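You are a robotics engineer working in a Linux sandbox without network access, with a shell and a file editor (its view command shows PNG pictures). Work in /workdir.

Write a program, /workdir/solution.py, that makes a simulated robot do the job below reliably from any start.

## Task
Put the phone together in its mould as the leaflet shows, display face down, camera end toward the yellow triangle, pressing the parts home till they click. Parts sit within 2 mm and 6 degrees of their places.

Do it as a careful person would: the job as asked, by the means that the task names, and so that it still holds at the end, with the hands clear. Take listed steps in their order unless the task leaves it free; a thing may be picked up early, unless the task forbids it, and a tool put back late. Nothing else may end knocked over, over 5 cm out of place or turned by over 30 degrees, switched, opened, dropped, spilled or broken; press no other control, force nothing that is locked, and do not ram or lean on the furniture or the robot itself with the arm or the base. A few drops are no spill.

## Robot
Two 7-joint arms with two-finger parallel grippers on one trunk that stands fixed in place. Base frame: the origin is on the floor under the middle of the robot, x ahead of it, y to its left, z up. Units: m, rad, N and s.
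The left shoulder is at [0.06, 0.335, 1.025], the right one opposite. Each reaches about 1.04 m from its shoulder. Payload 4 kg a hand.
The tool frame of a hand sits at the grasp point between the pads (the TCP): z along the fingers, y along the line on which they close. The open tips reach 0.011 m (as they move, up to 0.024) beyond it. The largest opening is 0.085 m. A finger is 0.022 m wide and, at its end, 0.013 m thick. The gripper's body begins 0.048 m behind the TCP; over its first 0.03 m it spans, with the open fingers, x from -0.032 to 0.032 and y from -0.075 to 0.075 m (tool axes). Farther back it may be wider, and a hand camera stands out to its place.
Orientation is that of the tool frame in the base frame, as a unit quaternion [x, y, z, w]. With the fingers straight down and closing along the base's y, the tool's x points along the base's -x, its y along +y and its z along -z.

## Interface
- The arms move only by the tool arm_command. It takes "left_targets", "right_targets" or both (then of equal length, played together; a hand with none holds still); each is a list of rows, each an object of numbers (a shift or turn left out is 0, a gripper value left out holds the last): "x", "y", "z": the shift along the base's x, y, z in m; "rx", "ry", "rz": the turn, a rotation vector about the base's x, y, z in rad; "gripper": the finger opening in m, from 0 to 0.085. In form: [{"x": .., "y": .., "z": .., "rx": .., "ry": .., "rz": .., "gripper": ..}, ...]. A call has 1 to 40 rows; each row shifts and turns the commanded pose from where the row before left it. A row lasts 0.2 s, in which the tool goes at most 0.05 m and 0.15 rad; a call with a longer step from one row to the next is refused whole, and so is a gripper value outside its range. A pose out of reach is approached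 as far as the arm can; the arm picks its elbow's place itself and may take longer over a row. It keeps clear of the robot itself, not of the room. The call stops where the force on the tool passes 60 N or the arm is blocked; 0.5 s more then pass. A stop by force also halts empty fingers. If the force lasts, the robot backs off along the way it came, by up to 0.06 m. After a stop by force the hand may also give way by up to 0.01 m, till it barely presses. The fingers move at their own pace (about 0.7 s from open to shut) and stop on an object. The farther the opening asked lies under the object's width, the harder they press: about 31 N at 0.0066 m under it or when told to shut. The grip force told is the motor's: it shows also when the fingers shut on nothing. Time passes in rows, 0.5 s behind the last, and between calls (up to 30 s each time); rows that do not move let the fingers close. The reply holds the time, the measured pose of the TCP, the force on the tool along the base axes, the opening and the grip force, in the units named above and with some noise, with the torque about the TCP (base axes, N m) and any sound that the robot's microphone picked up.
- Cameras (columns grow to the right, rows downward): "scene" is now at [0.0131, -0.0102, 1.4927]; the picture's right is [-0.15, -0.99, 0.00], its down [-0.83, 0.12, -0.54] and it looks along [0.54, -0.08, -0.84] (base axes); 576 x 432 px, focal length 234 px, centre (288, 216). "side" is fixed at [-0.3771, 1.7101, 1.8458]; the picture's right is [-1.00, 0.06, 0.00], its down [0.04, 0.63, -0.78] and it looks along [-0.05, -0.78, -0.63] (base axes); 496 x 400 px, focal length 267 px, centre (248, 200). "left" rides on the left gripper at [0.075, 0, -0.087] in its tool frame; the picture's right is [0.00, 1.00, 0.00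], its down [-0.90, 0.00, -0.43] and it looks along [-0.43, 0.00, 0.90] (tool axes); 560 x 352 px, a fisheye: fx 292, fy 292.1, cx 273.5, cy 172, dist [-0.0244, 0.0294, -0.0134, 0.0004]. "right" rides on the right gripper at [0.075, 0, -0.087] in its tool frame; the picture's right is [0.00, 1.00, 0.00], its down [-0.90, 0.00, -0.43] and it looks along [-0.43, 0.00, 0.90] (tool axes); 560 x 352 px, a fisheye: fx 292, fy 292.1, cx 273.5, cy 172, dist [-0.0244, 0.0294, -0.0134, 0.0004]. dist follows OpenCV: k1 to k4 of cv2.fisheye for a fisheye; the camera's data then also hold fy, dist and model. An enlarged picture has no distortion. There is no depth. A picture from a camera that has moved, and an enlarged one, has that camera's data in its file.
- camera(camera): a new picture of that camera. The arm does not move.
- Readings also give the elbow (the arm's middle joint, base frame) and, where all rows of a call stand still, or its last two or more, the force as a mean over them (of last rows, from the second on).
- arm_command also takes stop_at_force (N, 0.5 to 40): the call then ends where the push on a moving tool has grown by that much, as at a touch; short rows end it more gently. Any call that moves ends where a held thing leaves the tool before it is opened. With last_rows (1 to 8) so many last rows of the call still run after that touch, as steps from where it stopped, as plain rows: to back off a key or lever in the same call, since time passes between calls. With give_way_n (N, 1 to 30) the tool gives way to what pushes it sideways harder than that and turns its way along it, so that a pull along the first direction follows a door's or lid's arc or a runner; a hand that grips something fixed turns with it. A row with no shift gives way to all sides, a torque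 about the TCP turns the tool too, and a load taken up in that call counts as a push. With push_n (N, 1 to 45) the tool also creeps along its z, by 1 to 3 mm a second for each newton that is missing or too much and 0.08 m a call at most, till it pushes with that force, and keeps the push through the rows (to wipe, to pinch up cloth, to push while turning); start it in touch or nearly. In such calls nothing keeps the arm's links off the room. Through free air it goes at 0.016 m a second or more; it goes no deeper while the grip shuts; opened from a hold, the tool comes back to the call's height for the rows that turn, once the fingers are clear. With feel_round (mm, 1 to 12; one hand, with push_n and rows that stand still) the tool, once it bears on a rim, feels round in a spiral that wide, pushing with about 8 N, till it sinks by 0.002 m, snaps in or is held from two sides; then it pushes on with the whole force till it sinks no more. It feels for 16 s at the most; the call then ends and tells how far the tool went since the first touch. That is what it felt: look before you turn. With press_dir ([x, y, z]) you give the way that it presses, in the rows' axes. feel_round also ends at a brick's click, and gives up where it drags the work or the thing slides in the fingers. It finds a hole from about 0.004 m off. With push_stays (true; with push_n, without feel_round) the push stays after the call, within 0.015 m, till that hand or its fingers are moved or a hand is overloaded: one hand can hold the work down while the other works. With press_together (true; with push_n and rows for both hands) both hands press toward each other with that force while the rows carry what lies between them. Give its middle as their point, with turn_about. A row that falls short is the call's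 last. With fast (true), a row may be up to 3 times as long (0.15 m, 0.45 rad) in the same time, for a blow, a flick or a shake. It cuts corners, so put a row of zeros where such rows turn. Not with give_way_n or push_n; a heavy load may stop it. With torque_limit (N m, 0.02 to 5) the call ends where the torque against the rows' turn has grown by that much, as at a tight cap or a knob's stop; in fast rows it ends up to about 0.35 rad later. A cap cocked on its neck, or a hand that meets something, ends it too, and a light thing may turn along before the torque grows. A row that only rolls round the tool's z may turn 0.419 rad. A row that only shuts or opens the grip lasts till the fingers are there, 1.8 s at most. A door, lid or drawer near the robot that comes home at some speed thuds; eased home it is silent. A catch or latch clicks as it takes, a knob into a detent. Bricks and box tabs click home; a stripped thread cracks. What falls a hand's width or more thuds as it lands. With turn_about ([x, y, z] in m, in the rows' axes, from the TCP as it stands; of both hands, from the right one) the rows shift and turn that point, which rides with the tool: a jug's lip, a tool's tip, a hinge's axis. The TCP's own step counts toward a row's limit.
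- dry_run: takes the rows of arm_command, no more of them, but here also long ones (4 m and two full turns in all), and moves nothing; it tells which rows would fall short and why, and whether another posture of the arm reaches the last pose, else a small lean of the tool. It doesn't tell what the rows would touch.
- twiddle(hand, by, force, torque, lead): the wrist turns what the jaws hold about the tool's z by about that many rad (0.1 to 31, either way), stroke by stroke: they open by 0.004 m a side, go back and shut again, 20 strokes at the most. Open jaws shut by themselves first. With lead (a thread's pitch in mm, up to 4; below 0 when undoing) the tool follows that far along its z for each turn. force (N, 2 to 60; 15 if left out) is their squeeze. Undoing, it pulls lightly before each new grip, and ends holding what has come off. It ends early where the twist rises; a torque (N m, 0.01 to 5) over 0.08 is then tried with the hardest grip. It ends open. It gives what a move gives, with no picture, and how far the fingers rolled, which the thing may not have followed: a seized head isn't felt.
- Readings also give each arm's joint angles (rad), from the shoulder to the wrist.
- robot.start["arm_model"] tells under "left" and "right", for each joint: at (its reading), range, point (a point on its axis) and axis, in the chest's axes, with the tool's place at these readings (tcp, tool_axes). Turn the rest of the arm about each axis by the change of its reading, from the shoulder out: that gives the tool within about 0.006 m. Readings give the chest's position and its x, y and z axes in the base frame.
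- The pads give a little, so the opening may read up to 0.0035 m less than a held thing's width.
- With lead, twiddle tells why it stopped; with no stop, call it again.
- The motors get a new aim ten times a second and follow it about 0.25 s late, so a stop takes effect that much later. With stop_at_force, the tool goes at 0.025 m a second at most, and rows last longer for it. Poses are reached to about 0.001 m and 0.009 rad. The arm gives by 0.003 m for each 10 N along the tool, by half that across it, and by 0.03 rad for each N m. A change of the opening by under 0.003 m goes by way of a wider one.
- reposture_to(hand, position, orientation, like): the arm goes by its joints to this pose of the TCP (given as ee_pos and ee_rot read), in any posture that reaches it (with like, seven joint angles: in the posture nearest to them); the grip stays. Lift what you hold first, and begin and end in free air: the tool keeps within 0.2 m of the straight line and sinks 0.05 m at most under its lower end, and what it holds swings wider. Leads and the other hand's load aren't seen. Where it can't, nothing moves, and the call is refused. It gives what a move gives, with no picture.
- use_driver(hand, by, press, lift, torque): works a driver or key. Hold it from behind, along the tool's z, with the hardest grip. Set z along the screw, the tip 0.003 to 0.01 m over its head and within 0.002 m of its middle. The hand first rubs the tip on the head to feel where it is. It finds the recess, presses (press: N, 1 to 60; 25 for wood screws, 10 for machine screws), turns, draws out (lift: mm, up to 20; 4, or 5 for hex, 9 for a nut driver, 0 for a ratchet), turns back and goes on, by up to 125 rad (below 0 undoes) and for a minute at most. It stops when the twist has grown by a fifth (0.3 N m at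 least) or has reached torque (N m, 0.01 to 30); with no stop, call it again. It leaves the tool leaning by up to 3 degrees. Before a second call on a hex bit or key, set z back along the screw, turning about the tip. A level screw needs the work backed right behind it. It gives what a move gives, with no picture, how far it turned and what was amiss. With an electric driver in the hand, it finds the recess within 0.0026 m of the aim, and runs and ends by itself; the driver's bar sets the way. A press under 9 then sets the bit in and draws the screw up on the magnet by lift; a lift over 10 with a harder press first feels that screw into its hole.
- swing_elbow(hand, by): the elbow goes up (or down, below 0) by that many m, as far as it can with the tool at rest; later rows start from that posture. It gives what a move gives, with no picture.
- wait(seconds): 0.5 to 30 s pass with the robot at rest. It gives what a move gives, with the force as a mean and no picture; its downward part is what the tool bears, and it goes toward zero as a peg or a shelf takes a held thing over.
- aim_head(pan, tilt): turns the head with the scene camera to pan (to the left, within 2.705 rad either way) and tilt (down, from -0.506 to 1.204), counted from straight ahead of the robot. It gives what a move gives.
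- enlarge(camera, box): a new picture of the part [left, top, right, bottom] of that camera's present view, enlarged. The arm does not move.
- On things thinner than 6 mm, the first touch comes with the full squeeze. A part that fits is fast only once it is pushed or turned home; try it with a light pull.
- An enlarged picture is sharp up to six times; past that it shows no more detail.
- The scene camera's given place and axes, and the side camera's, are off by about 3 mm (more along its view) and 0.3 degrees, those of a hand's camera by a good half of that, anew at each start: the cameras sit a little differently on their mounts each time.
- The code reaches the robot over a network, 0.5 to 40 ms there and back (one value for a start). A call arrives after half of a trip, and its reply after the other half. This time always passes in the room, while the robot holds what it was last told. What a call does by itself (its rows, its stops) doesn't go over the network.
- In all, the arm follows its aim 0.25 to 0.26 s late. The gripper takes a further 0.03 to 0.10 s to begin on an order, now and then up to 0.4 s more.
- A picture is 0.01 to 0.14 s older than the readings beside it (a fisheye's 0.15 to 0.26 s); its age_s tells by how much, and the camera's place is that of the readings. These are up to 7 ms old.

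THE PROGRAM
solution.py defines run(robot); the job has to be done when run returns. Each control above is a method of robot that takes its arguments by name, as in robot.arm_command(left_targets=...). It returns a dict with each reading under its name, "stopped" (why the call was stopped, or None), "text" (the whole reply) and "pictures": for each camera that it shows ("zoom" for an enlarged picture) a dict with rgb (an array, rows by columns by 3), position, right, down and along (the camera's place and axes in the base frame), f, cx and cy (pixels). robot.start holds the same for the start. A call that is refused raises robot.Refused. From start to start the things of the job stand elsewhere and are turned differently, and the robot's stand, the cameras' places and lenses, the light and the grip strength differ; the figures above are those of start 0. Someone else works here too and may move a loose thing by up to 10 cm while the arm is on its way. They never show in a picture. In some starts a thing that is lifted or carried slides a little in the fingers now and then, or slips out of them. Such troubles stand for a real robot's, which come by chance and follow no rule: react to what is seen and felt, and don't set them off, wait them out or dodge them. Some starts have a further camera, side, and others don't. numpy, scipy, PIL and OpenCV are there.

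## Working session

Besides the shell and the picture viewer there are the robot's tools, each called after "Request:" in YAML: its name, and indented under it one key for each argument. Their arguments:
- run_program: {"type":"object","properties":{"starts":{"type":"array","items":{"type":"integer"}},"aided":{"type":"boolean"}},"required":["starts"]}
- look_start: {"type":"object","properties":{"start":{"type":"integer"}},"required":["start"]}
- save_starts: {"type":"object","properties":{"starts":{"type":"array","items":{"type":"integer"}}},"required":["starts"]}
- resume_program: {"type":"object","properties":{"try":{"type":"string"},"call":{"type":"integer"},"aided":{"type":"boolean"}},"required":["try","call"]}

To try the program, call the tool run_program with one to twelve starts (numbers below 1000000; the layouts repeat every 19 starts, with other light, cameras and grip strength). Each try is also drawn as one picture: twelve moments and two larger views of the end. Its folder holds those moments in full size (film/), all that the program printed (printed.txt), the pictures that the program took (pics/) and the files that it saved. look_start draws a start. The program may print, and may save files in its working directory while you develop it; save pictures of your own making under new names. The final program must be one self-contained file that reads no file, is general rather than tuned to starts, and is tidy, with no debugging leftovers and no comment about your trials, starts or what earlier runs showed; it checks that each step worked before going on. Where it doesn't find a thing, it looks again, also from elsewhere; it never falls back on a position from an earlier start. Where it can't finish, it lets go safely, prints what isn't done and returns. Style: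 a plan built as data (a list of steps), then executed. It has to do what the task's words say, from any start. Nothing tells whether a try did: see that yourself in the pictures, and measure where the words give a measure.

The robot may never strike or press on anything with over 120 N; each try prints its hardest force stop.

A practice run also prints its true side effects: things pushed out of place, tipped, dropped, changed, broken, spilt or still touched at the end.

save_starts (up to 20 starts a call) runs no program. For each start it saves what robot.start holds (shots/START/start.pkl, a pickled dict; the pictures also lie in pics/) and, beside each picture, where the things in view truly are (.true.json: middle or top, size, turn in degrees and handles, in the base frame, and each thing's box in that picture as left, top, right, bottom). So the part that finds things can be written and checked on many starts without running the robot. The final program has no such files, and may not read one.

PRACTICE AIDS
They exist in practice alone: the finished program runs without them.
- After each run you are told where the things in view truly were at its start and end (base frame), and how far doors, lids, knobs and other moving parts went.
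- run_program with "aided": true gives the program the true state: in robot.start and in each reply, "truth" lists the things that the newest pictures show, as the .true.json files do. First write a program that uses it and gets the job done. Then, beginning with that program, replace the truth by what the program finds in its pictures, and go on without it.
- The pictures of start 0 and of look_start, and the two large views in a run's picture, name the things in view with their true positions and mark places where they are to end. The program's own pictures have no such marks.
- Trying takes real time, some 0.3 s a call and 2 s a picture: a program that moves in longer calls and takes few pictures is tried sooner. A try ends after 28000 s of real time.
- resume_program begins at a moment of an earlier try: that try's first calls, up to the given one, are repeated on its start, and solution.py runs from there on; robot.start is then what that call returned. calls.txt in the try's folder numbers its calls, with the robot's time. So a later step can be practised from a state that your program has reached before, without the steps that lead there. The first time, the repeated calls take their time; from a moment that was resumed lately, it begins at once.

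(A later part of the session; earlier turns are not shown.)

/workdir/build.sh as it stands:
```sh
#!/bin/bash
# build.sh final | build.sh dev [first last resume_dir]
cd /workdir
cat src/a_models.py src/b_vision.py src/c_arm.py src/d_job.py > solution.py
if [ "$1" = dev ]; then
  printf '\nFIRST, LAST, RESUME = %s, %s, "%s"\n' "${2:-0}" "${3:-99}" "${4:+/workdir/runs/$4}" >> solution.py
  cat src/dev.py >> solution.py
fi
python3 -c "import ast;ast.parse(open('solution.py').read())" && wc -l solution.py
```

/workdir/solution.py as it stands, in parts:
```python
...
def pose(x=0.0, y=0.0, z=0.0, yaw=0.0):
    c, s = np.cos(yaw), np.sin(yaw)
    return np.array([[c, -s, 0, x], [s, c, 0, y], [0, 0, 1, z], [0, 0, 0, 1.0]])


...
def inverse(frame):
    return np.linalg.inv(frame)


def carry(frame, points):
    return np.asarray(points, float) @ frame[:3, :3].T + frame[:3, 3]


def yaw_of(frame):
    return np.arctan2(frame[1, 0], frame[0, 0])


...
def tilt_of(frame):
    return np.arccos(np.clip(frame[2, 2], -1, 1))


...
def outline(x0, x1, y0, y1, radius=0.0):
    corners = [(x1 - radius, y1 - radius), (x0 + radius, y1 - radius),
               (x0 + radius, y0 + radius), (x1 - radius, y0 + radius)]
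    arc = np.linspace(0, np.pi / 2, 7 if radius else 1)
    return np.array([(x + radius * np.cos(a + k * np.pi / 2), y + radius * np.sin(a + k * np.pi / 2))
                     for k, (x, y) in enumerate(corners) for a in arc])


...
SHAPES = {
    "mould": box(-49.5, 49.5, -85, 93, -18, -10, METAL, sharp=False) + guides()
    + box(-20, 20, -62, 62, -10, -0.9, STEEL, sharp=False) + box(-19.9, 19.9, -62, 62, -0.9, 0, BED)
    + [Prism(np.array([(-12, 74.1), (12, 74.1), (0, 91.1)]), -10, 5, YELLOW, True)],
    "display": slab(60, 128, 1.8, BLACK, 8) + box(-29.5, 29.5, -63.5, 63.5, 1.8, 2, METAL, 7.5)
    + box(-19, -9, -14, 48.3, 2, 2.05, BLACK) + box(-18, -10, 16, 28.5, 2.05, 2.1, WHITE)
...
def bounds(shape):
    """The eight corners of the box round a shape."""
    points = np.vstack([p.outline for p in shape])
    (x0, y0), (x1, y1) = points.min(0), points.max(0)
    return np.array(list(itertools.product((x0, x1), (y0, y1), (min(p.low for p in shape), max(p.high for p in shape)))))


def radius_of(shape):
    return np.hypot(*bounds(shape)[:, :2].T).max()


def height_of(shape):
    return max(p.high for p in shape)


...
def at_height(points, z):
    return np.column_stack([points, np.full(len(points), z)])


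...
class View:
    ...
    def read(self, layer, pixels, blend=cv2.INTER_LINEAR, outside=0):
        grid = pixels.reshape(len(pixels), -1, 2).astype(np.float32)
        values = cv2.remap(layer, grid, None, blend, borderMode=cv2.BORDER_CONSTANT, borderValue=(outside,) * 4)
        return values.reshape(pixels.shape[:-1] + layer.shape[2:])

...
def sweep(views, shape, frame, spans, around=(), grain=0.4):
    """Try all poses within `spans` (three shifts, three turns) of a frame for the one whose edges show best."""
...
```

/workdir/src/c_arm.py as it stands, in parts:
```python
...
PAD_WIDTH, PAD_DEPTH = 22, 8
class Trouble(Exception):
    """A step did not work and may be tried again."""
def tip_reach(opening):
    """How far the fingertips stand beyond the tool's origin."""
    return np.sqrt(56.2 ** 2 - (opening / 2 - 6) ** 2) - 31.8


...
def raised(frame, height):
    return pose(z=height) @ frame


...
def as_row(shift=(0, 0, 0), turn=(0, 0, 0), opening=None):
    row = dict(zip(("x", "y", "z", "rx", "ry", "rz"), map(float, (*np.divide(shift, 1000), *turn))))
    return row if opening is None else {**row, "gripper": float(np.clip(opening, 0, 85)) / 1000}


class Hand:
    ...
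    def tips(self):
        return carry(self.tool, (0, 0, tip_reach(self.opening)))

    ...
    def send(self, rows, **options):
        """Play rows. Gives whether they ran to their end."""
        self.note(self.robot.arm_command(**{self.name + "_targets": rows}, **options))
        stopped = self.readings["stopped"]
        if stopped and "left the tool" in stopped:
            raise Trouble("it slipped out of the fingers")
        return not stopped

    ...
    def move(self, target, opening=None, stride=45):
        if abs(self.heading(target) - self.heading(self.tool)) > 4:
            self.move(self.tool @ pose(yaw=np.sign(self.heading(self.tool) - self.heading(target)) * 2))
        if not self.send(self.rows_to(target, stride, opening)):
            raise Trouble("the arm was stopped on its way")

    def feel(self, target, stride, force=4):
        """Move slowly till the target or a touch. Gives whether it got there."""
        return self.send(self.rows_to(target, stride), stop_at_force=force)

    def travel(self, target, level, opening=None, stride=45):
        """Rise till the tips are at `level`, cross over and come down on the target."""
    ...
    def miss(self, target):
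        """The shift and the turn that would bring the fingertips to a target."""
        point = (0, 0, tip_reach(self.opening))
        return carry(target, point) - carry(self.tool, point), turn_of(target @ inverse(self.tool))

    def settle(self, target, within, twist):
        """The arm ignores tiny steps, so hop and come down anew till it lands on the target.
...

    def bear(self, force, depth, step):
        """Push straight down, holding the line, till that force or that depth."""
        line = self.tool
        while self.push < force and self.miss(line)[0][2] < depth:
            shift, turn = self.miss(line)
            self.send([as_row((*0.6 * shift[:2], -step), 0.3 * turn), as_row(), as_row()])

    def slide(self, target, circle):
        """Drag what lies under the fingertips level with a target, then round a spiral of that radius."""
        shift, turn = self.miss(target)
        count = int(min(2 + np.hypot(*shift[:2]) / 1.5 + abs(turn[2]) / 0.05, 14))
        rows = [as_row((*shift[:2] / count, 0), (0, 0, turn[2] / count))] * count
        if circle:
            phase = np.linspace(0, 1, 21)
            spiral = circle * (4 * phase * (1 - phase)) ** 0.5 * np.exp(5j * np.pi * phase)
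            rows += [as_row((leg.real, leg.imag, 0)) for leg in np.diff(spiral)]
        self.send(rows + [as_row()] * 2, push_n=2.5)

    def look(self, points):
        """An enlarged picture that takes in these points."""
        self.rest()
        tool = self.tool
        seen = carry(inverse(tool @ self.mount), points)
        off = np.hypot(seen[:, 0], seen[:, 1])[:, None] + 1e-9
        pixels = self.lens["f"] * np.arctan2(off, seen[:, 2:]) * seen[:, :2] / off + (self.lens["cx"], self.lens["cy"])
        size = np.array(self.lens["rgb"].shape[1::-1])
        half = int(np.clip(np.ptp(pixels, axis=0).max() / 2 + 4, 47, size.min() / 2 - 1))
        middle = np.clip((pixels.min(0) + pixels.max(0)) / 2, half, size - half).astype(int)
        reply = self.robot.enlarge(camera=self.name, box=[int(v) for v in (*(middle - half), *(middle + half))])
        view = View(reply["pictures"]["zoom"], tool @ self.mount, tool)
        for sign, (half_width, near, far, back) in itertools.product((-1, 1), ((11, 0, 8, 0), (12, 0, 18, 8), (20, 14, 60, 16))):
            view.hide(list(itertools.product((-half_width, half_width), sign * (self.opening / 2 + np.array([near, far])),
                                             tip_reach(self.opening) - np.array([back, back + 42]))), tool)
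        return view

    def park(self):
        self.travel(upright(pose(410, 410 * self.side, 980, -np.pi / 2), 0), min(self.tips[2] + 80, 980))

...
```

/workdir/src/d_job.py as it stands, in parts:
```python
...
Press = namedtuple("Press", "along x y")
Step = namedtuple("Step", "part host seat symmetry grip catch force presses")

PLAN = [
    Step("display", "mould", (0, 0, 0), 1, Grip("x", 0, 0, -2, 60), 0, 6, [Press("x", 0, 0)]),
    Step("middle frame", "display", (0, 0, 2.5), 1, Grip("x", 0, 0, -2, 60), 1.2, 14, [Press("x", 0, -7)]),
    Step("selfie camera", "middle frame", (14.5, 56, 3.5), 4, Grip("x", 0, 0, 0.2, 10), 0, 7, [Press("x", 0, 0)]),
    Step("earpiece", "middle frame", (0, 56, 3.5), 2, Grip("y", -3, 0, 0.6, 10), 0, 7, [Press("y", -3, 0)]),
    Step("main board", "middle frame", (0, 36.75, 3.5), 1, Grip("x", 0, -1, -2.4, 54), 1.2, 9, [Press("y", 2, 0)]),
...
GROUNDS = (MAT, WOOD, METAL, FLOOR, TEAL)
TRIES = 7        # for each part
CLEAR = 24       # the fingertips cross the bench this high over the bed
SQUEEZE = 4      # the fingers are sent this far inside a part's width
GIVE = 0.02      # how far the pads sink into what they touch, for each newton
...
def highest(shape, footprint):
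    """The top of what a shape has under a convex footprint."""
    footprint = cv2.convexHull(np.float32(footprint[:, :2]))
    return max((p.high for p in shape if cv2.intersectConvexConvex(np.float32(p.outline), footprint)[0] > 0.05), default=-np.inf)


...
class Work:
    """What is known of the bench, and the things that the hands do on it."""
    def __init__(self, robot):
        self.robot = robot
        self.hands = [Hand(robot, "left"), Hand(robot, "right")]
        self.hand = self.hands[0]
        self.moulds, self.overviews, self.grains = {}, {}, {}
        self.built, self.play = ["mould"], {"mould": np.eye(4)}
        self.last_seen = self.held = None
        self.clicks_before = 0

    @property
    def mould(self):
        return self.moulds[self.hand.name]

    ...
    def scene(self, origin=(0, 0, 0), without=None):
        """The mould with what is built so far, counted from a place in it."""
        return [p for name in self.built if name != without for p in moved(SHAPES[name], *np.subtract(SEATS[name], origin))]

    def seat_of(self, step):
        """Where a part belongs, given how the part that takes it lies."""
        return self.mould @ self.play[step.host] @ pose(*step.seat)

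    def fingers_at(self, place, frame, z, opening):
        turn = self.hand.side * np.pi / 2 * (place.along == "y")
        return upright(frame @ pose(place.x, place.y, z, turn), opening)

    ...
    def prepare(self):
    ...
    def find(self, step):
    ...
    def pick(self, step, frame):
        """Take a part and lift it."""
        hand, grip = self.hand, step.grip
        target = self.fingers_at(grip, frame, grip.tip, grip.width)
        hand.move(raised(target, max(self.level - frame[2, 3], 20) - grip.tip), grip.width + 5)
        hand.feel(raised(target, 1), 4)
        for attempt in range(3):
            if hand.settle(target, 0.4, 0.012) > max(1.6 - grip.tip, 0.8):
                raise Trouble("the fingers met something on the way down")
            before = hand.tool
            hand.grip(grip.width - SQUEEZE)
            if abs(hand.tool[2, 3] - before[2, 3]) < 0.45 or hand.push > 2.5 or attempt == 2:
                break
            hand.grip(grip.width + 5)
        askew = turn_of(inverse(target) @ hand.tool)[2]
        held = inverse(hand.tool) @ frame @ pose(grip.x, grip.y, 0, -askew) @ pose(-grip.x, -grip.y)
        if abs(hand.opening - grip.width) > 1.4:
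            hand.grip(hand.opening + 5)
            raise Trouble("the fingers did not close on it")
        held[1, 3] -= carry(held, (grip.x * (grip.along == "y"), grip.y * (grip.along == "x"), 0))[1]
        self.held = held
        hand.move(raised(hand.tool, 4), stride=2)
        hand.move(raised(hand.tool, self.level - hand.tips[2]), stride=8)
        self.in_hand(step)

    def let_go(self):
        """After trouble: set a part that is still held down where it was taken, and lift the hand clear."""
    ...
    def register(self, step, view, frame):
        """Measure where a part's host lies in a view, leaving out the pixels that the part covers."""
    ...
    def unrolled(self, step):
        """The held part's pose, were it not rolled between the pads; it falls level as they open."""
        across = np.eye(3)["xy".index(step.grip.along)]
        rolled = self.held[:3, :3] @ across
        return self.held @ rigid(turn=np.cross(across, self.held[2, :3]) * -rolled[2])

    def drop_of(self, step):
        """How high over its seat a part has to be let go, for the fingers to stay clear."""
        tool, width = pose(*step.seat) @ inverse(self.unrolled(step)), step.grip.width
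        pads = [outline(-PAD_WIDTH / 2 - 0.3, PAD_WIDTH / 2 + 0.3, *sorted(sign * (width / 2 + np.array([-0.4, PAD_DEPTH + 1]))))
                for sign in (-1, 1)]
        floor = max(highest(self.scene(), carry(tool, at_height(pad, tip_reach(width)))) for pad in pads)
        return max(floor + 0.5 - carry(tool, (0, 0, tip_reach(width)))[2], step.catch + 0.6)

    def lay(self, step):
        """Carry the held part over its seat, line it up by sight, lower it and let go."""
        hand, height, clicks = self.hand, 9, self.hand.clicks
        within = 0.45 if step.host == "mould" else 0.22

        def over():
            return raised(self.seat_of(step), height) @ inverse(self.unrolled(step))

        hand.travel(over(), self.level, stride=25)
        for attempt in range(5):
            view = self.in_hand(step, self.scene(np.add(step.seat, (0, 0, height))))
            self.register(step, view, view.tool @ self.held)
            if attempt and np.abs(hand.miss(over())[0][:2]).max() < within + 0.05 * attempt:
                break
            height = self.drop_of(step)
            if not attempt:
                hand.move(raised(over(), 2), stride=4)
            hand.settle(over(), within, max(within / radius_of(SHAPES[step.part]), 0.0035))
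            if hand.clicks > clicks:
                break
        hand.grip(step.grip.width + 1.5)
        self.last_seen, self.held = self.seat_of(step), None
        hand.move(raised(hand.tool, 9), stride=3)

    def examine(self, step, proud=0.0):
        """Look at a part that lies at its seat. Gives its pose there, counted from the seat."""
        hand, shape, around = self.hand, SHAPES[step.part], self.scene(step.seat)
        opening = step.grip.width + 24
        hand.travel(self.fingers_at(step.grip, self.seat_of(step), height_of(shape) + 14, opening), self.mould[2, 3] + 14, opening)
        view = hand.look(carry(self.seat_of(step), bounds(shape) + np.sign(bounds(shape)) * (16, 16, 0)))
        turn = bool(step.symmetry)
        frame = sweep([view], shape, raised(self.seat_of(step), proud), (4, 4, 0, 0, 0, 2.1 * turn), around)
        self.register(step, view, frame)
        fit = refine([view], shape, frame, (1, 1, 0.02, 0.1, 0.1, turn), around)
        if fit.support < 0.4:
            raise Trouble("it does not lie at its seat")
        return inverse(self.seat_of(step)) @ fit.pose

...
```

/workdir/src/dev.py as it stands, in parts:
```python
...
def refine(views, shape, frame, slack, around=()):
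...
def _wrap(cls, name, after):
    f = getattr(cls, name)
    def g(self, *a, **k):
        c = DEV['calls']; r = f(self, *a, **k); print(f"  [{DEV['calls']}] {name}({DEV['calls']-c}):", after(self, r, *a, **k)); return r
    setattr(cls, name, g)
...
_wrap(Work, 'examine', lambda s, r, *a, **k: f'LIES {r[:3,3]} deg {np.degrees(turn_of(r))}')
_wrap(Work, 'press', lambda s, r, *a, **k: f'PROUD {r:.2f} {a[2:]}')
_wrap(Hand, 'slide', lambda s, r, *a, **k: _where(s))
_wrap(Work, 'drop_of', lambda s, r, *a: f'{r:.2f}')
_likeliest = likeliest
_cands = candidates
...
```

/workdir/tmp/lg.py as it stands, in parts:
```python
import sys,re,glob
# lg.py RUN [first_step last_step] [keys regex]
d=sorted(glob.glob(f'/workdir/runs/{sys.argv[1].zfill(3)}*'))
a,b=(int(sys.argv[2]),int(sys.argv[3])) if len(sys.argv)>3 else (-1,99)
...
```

```bash
cd /workdir && cp -r src tmp/src_v3 && python3 - <<'E'
import re
p='src/c_arm.py'; s=open(p).read()
a=s.index('    def bear('); b=s.index('    def look(')
s=s[:a]+'''    def bear(self, force, depth, step):
        """Push straight down, holding the line, till that force or that depth. A click spares the rest of the force."""
        line, clicks = self.tool, self.clicks
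        while self.push < (force if self.clicks == clicks else 3.5) and self.miss(line)[0][2] < depth:
            shift, turn = self.miss(line)
            self.send([as_row((*0.6 * shift[:2], -step), 0.3 * turn), as_row(), as_row()])

    def drag(self, shift):
        """Go sideways without a hop, by that shift at least."""
        start, length = self.tips, np.linalg.norm(shift)
        for _ in range(int(length) + 3):
            left = length - (self.tips - start) @ shift / length
            if left > 0.15:
                self.send([as_row(shift / length * np.clip(left, 0.7, 1.5)), as_row(), as_row()])

'''+s[b:]
open(p,'w').write(s)
p='src/d_job.py'; s=open(p).read()
s=s.replace('catch force presses")','catch force press")')
s=re.sub(r'\[(Press\(.*?\))\]\)',r'\1)',s)
s=s.replace('''        self.last_seen = self.held = None
        self.clicks_before = 0
''','''        self.last_seen = self.held = None
''')
a=s.index('    def drop_of('); b=s.index('    def lay(')
s=s[:a]+'''    def headroom(self, tool, width, opening):
        """How far a tool has to rise for its pads, at any gap from width to opening, to clear what is built."""
        pads = [outline(-PAD_WIDTH / 2 - 0.3, PAD_WIDTH / 2 + 0.3, *sorted(sign * np.array([width / 2 - 0.4, opening / 2 + PAD_DEPTH])))
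                for sign in (-1, 1)]
        tool = inverse(self.mould) @ tool
        floor = max(highest(self.scene(), carry(tool, at_height(pad, tip_reach(width)))) for pad in pads)
        return floor + 0.5 - carry(tool, (0, 0, tip_reach(width)))[2]

    def drop_of(self, step):
        """How high over its seat a part has to be let go."""
        tool = self.mould @ pose(*step.seat) @ inverse(self.unrolled(step))
        return max(self.headroom(tool, step.grip.width, step.grip.width + 2), step.catch + 0.6)

'''+s[b:]
a=s.index('    def examine(')
s=s[:a]+'''    def examine(self, step, loose):
        """Look at a part at its seat; at a loose one, which may be tilted, also from the side. Gives its pose there."""
        hand, shape, around, views = self.hand, SHAPES[step.part], self.scene(step.seat), []
        opening, turn = step.grip.width + 24, bool(step.symmetry)
        above = self.fingers_at(step.grip, self.seat_of(step), height_of(shape) + 14, opening)
        for aside in range(loose, -1, -1):
            hand.travel(above @ pose(-45 * aside, 55 * aside * hand.side, -20 * aside), self.mould[2, 3] + 14, opening)
            views.append(hand.look(carry(self.seat_of(step), bounds(shape) + np.sign(bounds(shape)) * (16, 16, 0))))
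        frame = self.seat_of(step)
        if loose:
            frame = sweep(views, shape, raised(frame, 1.4), (4, 4, 1.6, 1.4, 1.4, 1.4 * turn), around, 0.8)
        frame = sweep(views, shape, frame, (0.8, 0.8, 0.8, 0.7, 0.7, 0.7 * turn) if loose else (3, 3, 0, 0, 0, 2.1 * turn), around)
        self.register(step, views[-1], frame)
        fit = refine(views, shape, frame, (1, 1, 1, 1, 1, turn) if loose else (1, 1, 0.02, 0.1, 0.1, turn), around)
        if fit.support < 0.4:
            raise Trouble("it does not lie at its seat")
        return inverse(self.seat_of(step)) @ fit.pose

    def centre(self, step, lies):
        """Pinch a part that has missed its seat, which squares it, and shift it over.

        One that hangs on a rib is taken a little beyond the middle, toward its low side, so that it drops in.
        """
        hand, grip, seat = self.hand, step.grip, self.seat_of(step)
        across = np.eye(3)["xy".index(grip.along)]
        along = np.array([1, 1, 0]) - across
        aim = np.append(-0.4 * np.sign(lies[2, :2]) * (np.abs(lies[2, :2]) > 0.06), 0)
        opening = grip.width + 3 + 2 * abs((lies[:3, 3] - aim) @ across) + PAD_WIDTH * abs(yaw_of(lies))
        target = self.fingers_at(grip, seat @ pose(*aim * across + lies[:3, 3] * along), lies[2, 3] + grip.tip, grip.width)
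        target = raised(target, max(self.headroom(target, grip.width, opening), 0))
        hand.travel(raised(target, 10), self.mould[2, 3] + 16, opening)
        hand.feel(raised(target, 1), 4)
        hand.settle(target, 0.25, 0.012)
        hand.grip(grip.width - SQUEEZE / 2)
        shift = seat[:3, :3] @ ((aim - lies[:3, 3]) * along)
        if aim @ along:
            hand.drag(shift)
        elif np.linalg.norm(shift) > 0.3:
            hand.settle(pose(*shift) @ target, 0.22, 0.012)
        hand.grip(grip.width + 1.5)
        hand.move(raised(hand.tool, 9), stride=3)

    def press(self, step, force):
        """Press on a part's seat with the shut fingertips. Gives how proud the part still stands."""
        hand, spot, seat = self.hand, step.press, self.seat_of(step)
        pads = carry(pose(spot.x, spot.y, 0, np.pi / 2 * (spot.along == "y")),
                     at_height(outline(-PAD_DEPTH, PAD_DEPTH, -PAD_WIDTH / 2, PAD_WIDTH / 2), 0))
        top = max(highest(SHAPES[step.part], pads), highest(self.scene(step.seat), pads))
        target = self.fingers_at(spot, seat, top, 0)
        hand.travel(raised(target, 12), seat[2, 3] + top + 12, 0)
        hand.grip(0)
        if hand.feel(raised(target, 3.2), 4, 3):
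            hand.settle(raised(target, 3), 0.6, 0.02)
        hand.bear(force, 6, 1.3)
        proud = hand.tips[2] + GIVE * hand.push - seat[2, 3] - top
        hand.move(raised(hand.tool, 12), stride=3)
        return proud

    def fasten(self, step):
        """Press a part that lies at its seat home, till height, sight and sound agree that it is."""
        for attempt in range(ROUNDS):
            proud = self.press(step, step.force + min(attempt, 2))
            silent = bool(step.catch) and not self.hand.clicks
            loose = proud > 0.7 or silent and (attempt < 2 or proud > 0.3)
            lies = self.examine(step, loose)
            shift, turn = np.hypot(*lies[:2, 3]), abs(yaw_of(lies))
            if not loose and shift < 1.3 and turn < 0.075:
                return lies
            if not loose or shift > 0.45 or turn > 0.03 or tilt_of(lies) > 0.06:
                self.centre(step, lies)
        raise Trouble("it does not go home")

    def at_seat(self, step, frame):
        """Whether a part lies so near its seat that pinching and pressing should bring it home."""
        lies = inverse(self.seat_of(step)) @ frame
        return np.hypot(*lies[:2, 3]) < 3 and lies[2, 3] < 3 and (not step.symmetry or abs(yaw_of(lies)) * radius_of(SHAPES[step.part]) < 2)

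    def install(self, step):
        self.last_seen, stuck = None, False
        for hand in self.hands:
            hand.clicks = hand.pops = 0
        for _ in range(TRIES):
            frame = self.find(step)
            try:
                if stuck or not self.at_seat(step, frame):
                    stuck, self.hand.clicks = False, 0
                    self.pick(step, frame)
                    self.lay(step)
                stuck = True
                lies = self.fasten(step)
                self.play[step.part] = inverse(self.mould) @ self.seat_of(step) @ pose(*lies[:2, 3], 0, yaw_of(lies)) @ inverse(pose(*step.seat))
                self.built.append(step.part)
                return
            except Trouble as trouble:
                print(f"{step.part}: {trouble}")
                self.let_go()
        raise Trouble(f"the {step.part} could not be put in")


def run(robot):
    work = Work(robot)
    work.prepare()
    for step in PLAN:
        work.install(step)
    work.hand.park()
'''
s=s.replace("TRIES = 7        # for each part\n","TRIES = 7        # for each part\nROUNDS = 5       # of pressing and centring in each try\n")
s=s.replace('''        target = self.fingers_at(grip, frame, grip.tip, grip.width)
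        hand.move(raised(target, max(self.level''','''        target = self.fingers_at(grip, frame, grip.tip, grip.width)
        target = raised(target, max(self.headroom(target, grip.width, grip.width + 5), 0))
        hand.move(raised(target, max(self.level''')
open(p,'w').write(s)
p='src/dev.py'; s=open(p).read()
s=s.replace("_wrap(Work, 'press', lambda s, r, *a, **k: f'PROUD {r:.2f} {a[2:]}')\n_wrap(Hand, 'slide',","_wrap(Work, 'press', lambda s, r, *a, **k: f'PROUD {r:.2f}')\n_wrap(Work, 'centre', lambda s, r, *a, **k: 'CENTRED')\n_wrap(Hand, 'drag',")
s=s.replace("_likeliest = likeliest","""_lay = Work.lay
OFFSETS = {}
def _l(self, step):
    off = OFFSETS.pop(step.part, None)
    return _lay(self, step if off is None else step._replace(seat=tuple(np.add(step.seat, (*off, 0)))))
Work.lay = _l
_likeliest = likeliest""")
open(p,'w').write(s)
E
./build.sh dev 2 99 028_start0 && cat >> solution.py <<'E'
SURVEY=1
OFFSETS.update({'selfie camera':(0,-1.2),'earpiece':(1.1,0),'vibration motor':(-1.2,0.8),'wide camera':(0,1.0),'loudspeaker':(0.9,0)})
E
```

```text
1259 solution.py
```

Request:
resume_program:
  try: "028_start0"
  call: 225
  aided: true

```text
start 0: the program ran to its end; ended at 355 s after 43 calls; force stops 0; side effects: none; picture: runs/032_start0/film.png
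truly, at the start (base frame, m): cleaned display middle [0.438, 0.174, 0.754], turned -89.0 degrees; earpiece middle [0.421, -0.223, 0.755], turned -89.0 degrees; selfie camera middle [0.469, -0.222, 0.755], turned -89.0 degrees; vibration motor middle [0.517, -0.221, 0.755], turned -89.0 degrees; middle frame middle [0.439, 0.084, 0.755], turned -89.0 degrees; main board middle [0.548, 0.175, 0.754], turned -89.0 degrees; board cover middle [0.549, 0.085, 0.754], turned -89.0 degrees; small battery middle [0.622, 0.176, 0.755], turned -89.0 degrees; link cable middle [0.623, 0.086, 0.755], turned -89.0 degrees; phone back middle [0.463, -0.132, 0.756], turned -89.0 degrees; charging board middle [0.583, -0.116, 0.755], turned -89.0 degrees; main camera middle [0.584, -0.174, 0.755], turned -89.0 degrees; wide camera middle [0.585, -0.232, 0.755], turned -89.0 degrees; loudspeaker middle [0.647, -0.115, 0.755], turned -89.0 degrees; port cover middle [0.648, -0.173, 0.755], turned -89.0 degrees; lens cover middle [0.649, -0.231, 0.754], turned -89.0 degrees
truly, at the end (base frame, m): cleaned display middle [0.505, -0.015, 0.759], turned -90.0 degrees; earpiece middle [0.421, -0.223, 0.755], turned -89.0 degrees; selfie camera middle [0.56, -0.029, 0.765], turned -90.0 degrees; vibration motor middle [0.517, -0.221, 0.755], turned -89.0 degrees; middle frame middle [0.505, -0.015, 0.762], turned -90.0 degrees; main board middle [0.548, 0.175, 0.754], turned -89.0 degrees; board cover middle [0.549, 0.085, 0.754], turned -89.0 degrees; small battery middle [0.622, 0.176, 0.755], turned -89.0 degrees; link cable middle [0.623, 0.086, 0.755], turned -89.0 degrees; phone back middle [0.463, -0.132, 0.756], turned -89.0 degrees; charging board middle [0.583, -0.116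, 0.755], turned -89.0 degrees; main camera middle [0.584, -0.174, 0.755], turned -89.0 degrees; wide camera middle [0.585, -0.232, 0.755], turned -89.0 degrees; loudspeaker middle [0.647, -0.115, 0.755], turned -89.0 degrees; port cover middle [0.648, -0.173, 0.755], turned -89.0 degrees; lens cover middle [0.649, -0.231, 0.754], turned -89.0 degrees
Traceback (most recent call last):
TypeError: 'numpy.bool' object cannot be interpreted as an integer
== done selfie camera calls 43 real 83s
```

```bash
cd /workdir && python3 - <<'E'
p='src/d_job.py'; s=open(p).read()
s=s.replace("for aside in range(loose, -1, -1):","for aside in (1, 0) if loose else (0,):")
open(p,'w').write(s)
E
cat > tmp/offs.py <<'E'
SURVEY=1
OFFSETS.update({'selfie camera':(0,-1.2),'earpiece':(1.1,0),'vibration motor':(-1.2,0.8),'wide camera':(0,1.0),'loudspeaker':(0.9,0)})
E
./build.sh dev 2 99 028_start0 && cat tmp/offs.py >> solution.py; python3 tmp/lg.py 32 2 2 . | tail -22; python3 -m pyflakes solution.py 2>&1 | head
```

```text
1259 solution.py
== done selfie camera calls 43 real 83s
Traceback (most recent call last):
 File "solution.py", line 1254, in run
 try: _run(Spy(robot))
 ~~~~^^^^^^^^^^^^
 File "solution.py", line 1124, in run
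 work.install(step)
 ~~~~~~~~~~~~^^^^^^
 File "solution.py", line 1230, in _inst
 try: return _install(self, step)
 ~~~~~~~~^^^^^^^^^^^^
 File "solution.py", line 1110, in install
 lies = self.fasten(step)
 File "solution.py", line 1085, in fasten
 lies = self.examine(step, loose)
 File "solution.py", line 1172, in g
 c = DEV['calls']; r = f(self, *a, **k); print(f" [{DEV['calls']}] {name}({DEV['calls']-c}):", after(self, r, *a, **k)); return r
 ~^^^^^^^^^^^^^^^
 File "solution.py", line 1026, in examine
 for aside in range(loose, -1, -1):
 ~~~~~^^^^^^^^^^^^^^^
TypeError: 'numpy.bool' object cannot be interpreted as an integer
python3.13: No module named pyflakes
```

Request:
resume_program:
  try: "028_start0"
  call: 225
  aided: true

```text
start 0: the program ran to its end; ended at 1417 s after 859 calls; force stops 0; side effects: none; picture: runs/033_start0/film.png
truly, at the start (base frame, m): cleaned display middle [0.438, 0.174, 0.754], turned -89.0 degrees; earpiece middle [0.421, -0.223, 0.755], turned -89.0 degrees; selfie camera middle [0.469, -0.222, 0.755], turned -89.0 degrees; vibration motor middle [0.517, -0.221, 0.755], turned -89.0 degrees; middle frame middle [0.439, 0.084, 0.755], turned -89.0 degrees; main board middle [0.548, 0.175, 0.754], turned -89.0 degrees; board cover middle [0.549, 0.085, 0.754], turned -89.0 degrees; small battery middle [0.622, 0.176, 0.755], turned -89.0 degrees; link cable middle [0.623, 0.086, 0.755], turned -89.0 degrees; phone back middle [0.463, -0.132, 0.756], turned -89.0 degrees; charging board middle [0.583, -0.116, 0.755], turned -89.0 degrees; main camera middle [0.584, -0.174, 0.755], turned -89.0 degrees; wide camera middle [0.585, -0.232, 0.755], turned -89.0 degrees; loudspeaker middle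 [0.647, -0.115, 0.755], turned -89.0 degrees; port cover middle [0.648, -0.173, 0.755], turned -89.0 degrees; lens cover middle [0.649, -0.231, 0.754], turned -89.0 degrees
truly, at the end (base frame, m): cleaned display middle [0.505, -0.015, 0.759], turned -90.0 degrees; earpiece middle [0.561, -0.015, 0.764], turned -90.0 degrees; selfie camera middle [0.561, -0.03, 0.764], turned -90.0 degrees; vibration motor middle [0.461, -0.037, 0.764], turned -85.0 degrees; middle frame middle [0.505, -0.015, 0.762], turned -90.0 degrees; main board middle [0.542, -0.015, 0.763], turned -90.0 degrees; board cover middle [0.545, -0.03, 0.766], turned -90.0 degrees; small battery middle [0.497, -0.015, 0.764], turned -90.0 degrees; phone back middle [0.505, -0.015, 0.765], turned -90.0 degrees; wide camera middle [0.544, -0.01, 0.765], turned -89.0 degrees; port cover middle [0.45, -0.022, 0.765], turned -90.0 degrees; lens cover middle [0.544, -0.003, 0.77], turned -91.0 degrees; clamp bar middle [0.451, 0.408, 0.758], turned -90.0 degrees; clamp bar middle [0.451, 0.352, 0.758], turned -90.0 degrees; spacer sleeve middle [0.415, 0.29, 0.762], turned -90.0 degrees; spacer sleeve middle [0.491, 0.29, 0.762], turned -90.0 degrees
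battery: it slipped out of the fingers
== done lens cover calls 46 real 90s
```

```bash
cd /workdir; python3 tmp/lg.py 33 2 15 '^\S|heard|bear|LIES|PROUD|stopped|CENTRED|drag|TRUTH' | grep -v 'TRUTH \[\]'| cut -c1-170
```

```text
# /workdir/runs/033_start0
== 2 selfie camera (call 225)
 [280] bear(5): clicks 0 9.9/0 9.6/2 9.4/5 9.3/6 9.2/9 tips [14.17 56.7 9.23]
 [281] press(15): PROUD 1.40
 [287] examine(6): LIES [ 0.34 -1.25 1.02] deg [-10.78 -0.09 0.31]
 [294] drag(2): tips [13.97 56.8 5.82] w=10.6 gf=5.9
 [296] centre(9): CENTRED
 [309] bear(7): clicks 0 9.8/0 8.8/-1 8.1/2 8.0/3 7.9/4 7.8/8 7.8/11 tips [14.33 56.34 7.84]
 [310] press(14): PROUD 0.05
 [313] examine(3): LIES [0.32 0.18 0. ] deg [ 0.33 -0.04 0.32]
 TRUTH [('selfie camera', [0.561, -0.03, 0.764], -90.0, 0, [0.762, 0.766])]
== done selfie camera calls 88 real 145s
== 3 earpiece (call 313)
 [364] bear(5): clicks 0 9.6/2 9.5/3 9.4/6 9.2/6 9.0/8 tips [-3.59 56.86 9.04]
 [365] press(14): PROUD 1.54
 [371] examine(6): LIES [0.46 0.02 1.08] deg [ 0.4 -8.37 -0.22]
 [382] drag(2): tips [-3.29 56.86 7.45] w=8.1 gf=0.1
 [384] centre(13): CENTRED
 [395] bear(6): clicks 0 9.1/0 8.1/-0 7.4/3 7.3/4 7.2/6 7.0/8 tips [-3.4 57.27 7.04]
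 [396] press(12): PROUD -0.45
 [399] examine(3): LIES [-0.14 -0.44 0. ] deg [-0.04 -0.49 -0.09]
 TRUTH [('earpiece', [0.561, -0.015, 0.764], -90.0, 0, [0.762, 0.766])]
== done earpiece calls 86 real 136s
== 4 main board (call 399)
 [439] ['heard: snap']
 [441] bear(5): clicks 1 7.8/-0 6.5/2 5.8/3 5.7/3 5.5/8 tips [ 1.68 37.19 5.51]
 [442] press(9): PROUD -0.14
 [446] examine(4): LIES [ 0.02 0.13 -0. ] deg [ 0.05 -0.06 0.37]
 TRUTH [('main board', [0.542, -0.015, 0.763], -90.0, 0, [0.762, 0.764])]
== done main board calls 47 real 84s
== 5 wide camera (call 446)
 [481] ['heard: snap']
 [482] bear(4): clicks 1 10.2/1 9.9/3 9.1/2 9.0/4 tips [-5.63 39.5 9.03]
 [483] press(9): PROUD 0.31
 [486] examine(3): LIES [ 0.02 -0.16 0. ] deg [ 0.17 -0.02 0.68]
 TRUTH [('wide camera', [0.544, -0.01, 0.765], -89.0, 0, [0.763, 0.767])]
== done wide camera calls 40 real 66s
== 6 main camera (call 486)
 [521] ['heard: snap']
 [522] bear(4): clicks 1 10.5/0 10.2/2 9.1/3 8.9/4 tips [-21.49 39.6 8.94]
 [523] press(11): PROUD -0.09
 [526] examine(3): LIES [-0.19 -0.02 0. ] deg [-0.02 0.26 0.12]
 TRUTH [('main camera', [0.544, 0.004, 0.765], -90.0, 0, [0.763, 0.767])]
== done main camera calls 40 real 67s
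== 7 board cover (call 526)
 [561] ['heard: snap']
 [563] bear(5): clicks 1 10.2/-0 9.2/1 8.4/2 8.2/3 8.1/8 tips [14.98 40.11 8.11]
 [564] press(9): PROUD -0.33
 [567] examine(3): LIES [-0.26 0.24 0. ] deg [-0.02 -0.33 0.51]
 TRUTH [('board cover', [0.546, -0.03, 0.766], -90.0, 0, [0.764, 0.767])]
== done board cover calls 41 real 76s
== 8 vibration motor (call 567)
 [610] bear(5): clicks 0 9.9/0 9.5/1 9.1/4 9.0/6 8.8/9 tips [ 22.04 -43.47 8.84]
 [611] press(10): PROUD 1.31
 [617] examine(6): LIES [-1.86 -0.73 1.62] deg [ 0.82 14.95 0. ]
 [637] centre(20): CENTRED
 [648] bear(7): clicks 0 9.6/1 9.0/1 7.6/0 7.7/3 7.6/4 7.3/8 6.9/8 tips [ 22.49 -43.12 6.93]
 [649] press(12): PROUD -0.61
 [652] examine(3): LIES [ 0.29 -0.34 -0. ] deg [-0.06 0.09 -0.11]
 TRUTH [('vibration motor', [0.461, -0.038, 0.764], -85.0, 0, [0.762, 0.766])]
== done vibration motor calls 85 real 140s
== 9 charging board (call 652)
 [691] ['heard: snap']
 [691] bear(4): clicks 1 10.9/-0 8.7/0 8.1/2 7.4/4 tips [ 6.67 -54.69 7.44]
 [692] press(9): PROUD 0.01
 [695] examine(3): LIES [-0.01 -0.41 0. ] deg [ 0.3 -0.01 0.3 ]
 TRUTH [('charging board', [0.454, -0.022, 0.764], -89.0, 0, [0.762, 0.766])]
== done charging board calls 43 real 78s
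== 10 loudspeaker (call 695)
 [745] ['heard: snap']
 [746] bear(4): clicks 1 10.1/1 9.8/2 8.5/3 8.3/7 tips [-11.42 -49.26 8.32]
 [747] press(11): PROUD -0.13
 [750] examine(3): LIES [ 0.09 -0.15 0. ] deg [-0.01 0.3 -0.35]
 TRUTH [('loudspeaker', [0.455, -0.003, 0.764], -90.0, 0, [0.762, 0.767])]
== done loudspeaker calls 55 real 93s
== 11 port cover (call 750)
 [801] ['heard: snap']
 [802] bear(4): clicks 1 10.8/0 10.1/1 9.0/3 8.9/5 tips [ 7.57 -54.59 8.94]
 [803] press(11): PROUD -0.06
 [806] examine(3): LIES [0.21 0.13 0. ] deg [-0.01 -0.15 0.3 ]
 TRUTH [('port cover', [0.451, -0.022, 0.765], -90.0, 0, [0.763, 0.767])]
== done port cover calls 56 real 140s
== 12 battery (call 806)
 [823] ['stopped in row 4 (left hand): the held thing left the tool']
battery: it slipped out of the fingers
 [874] ['heard: snap']
 [876] bear(4): clicks 1 9.8/-0 8.2/1 7.9/3 7.9/4 tips [-5.13 -7.1 7.91]
 [877] press(10): PROUD -0.32
 [880] examine(3): LIES [-0.19 0.29 0. ] deg [-0.09 -0.01 -0.17]
 TRUTH [('small battery', [0.497, -0.015, 0.764], -90.0, 0, [0.762, 0.766])]
== done battery calls 74 real 185s
== 13 link cable (call 880)
 [924] ['heard: snap']
 [925] bear(4): clicks 1 11.1/-0 9.8/0 8.5/2 8.4/4 tips [10.26 -6.99 8.41]
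 [926] press(11): PROUD -0.72
 [929] examine(3): LIES [ 0.04 0.11 -0. ] deg [-0.01 -0. 0.22]
 TRUTH [('link cable', [0.497, -0.025, 0.765], -90.0, 0, [0.764, 0.767])]
== done link cable calls 49 real 92s
== 14 back (call 929)
 [1032] ['heard: snap']
 [1032] bear(4): clicks 1 12.0/1 11.8/3 11.6/5 10.6/6 tips [-0.07 1.18 10.64]
 [1033] press(16): PROUD 0.35
 [1036] examine(3): LIES [-0.4 0.1 0. ] deg [ 0.05 -0.01 0.31]
 TRUTH [('phone back', [0.505, -0.015, 0.765], -90.0, 0, [0.762, 0.769])]
== done back calls 107 real 254s
== 15 lens cover (call 1036)
 [1077] ['heard: snap']
 [1078] bear(4): clicks 1 15.2/-0 14.1/0 13.1/1 13.0/4 tips [-12.33 39.38 13.04]
 [1079] press(12): PROUD -0.09
 [1082] examine(3): LIES [ 0.27 -0.11 -0. ] deg [-0.01 0.07 -1.08]
 TRUTH [('lens cover', [0.544, -0.003, 0.77], -91.0, 0, [0.768, 0.771])]
== done lens cover calls 46 real 90s
```

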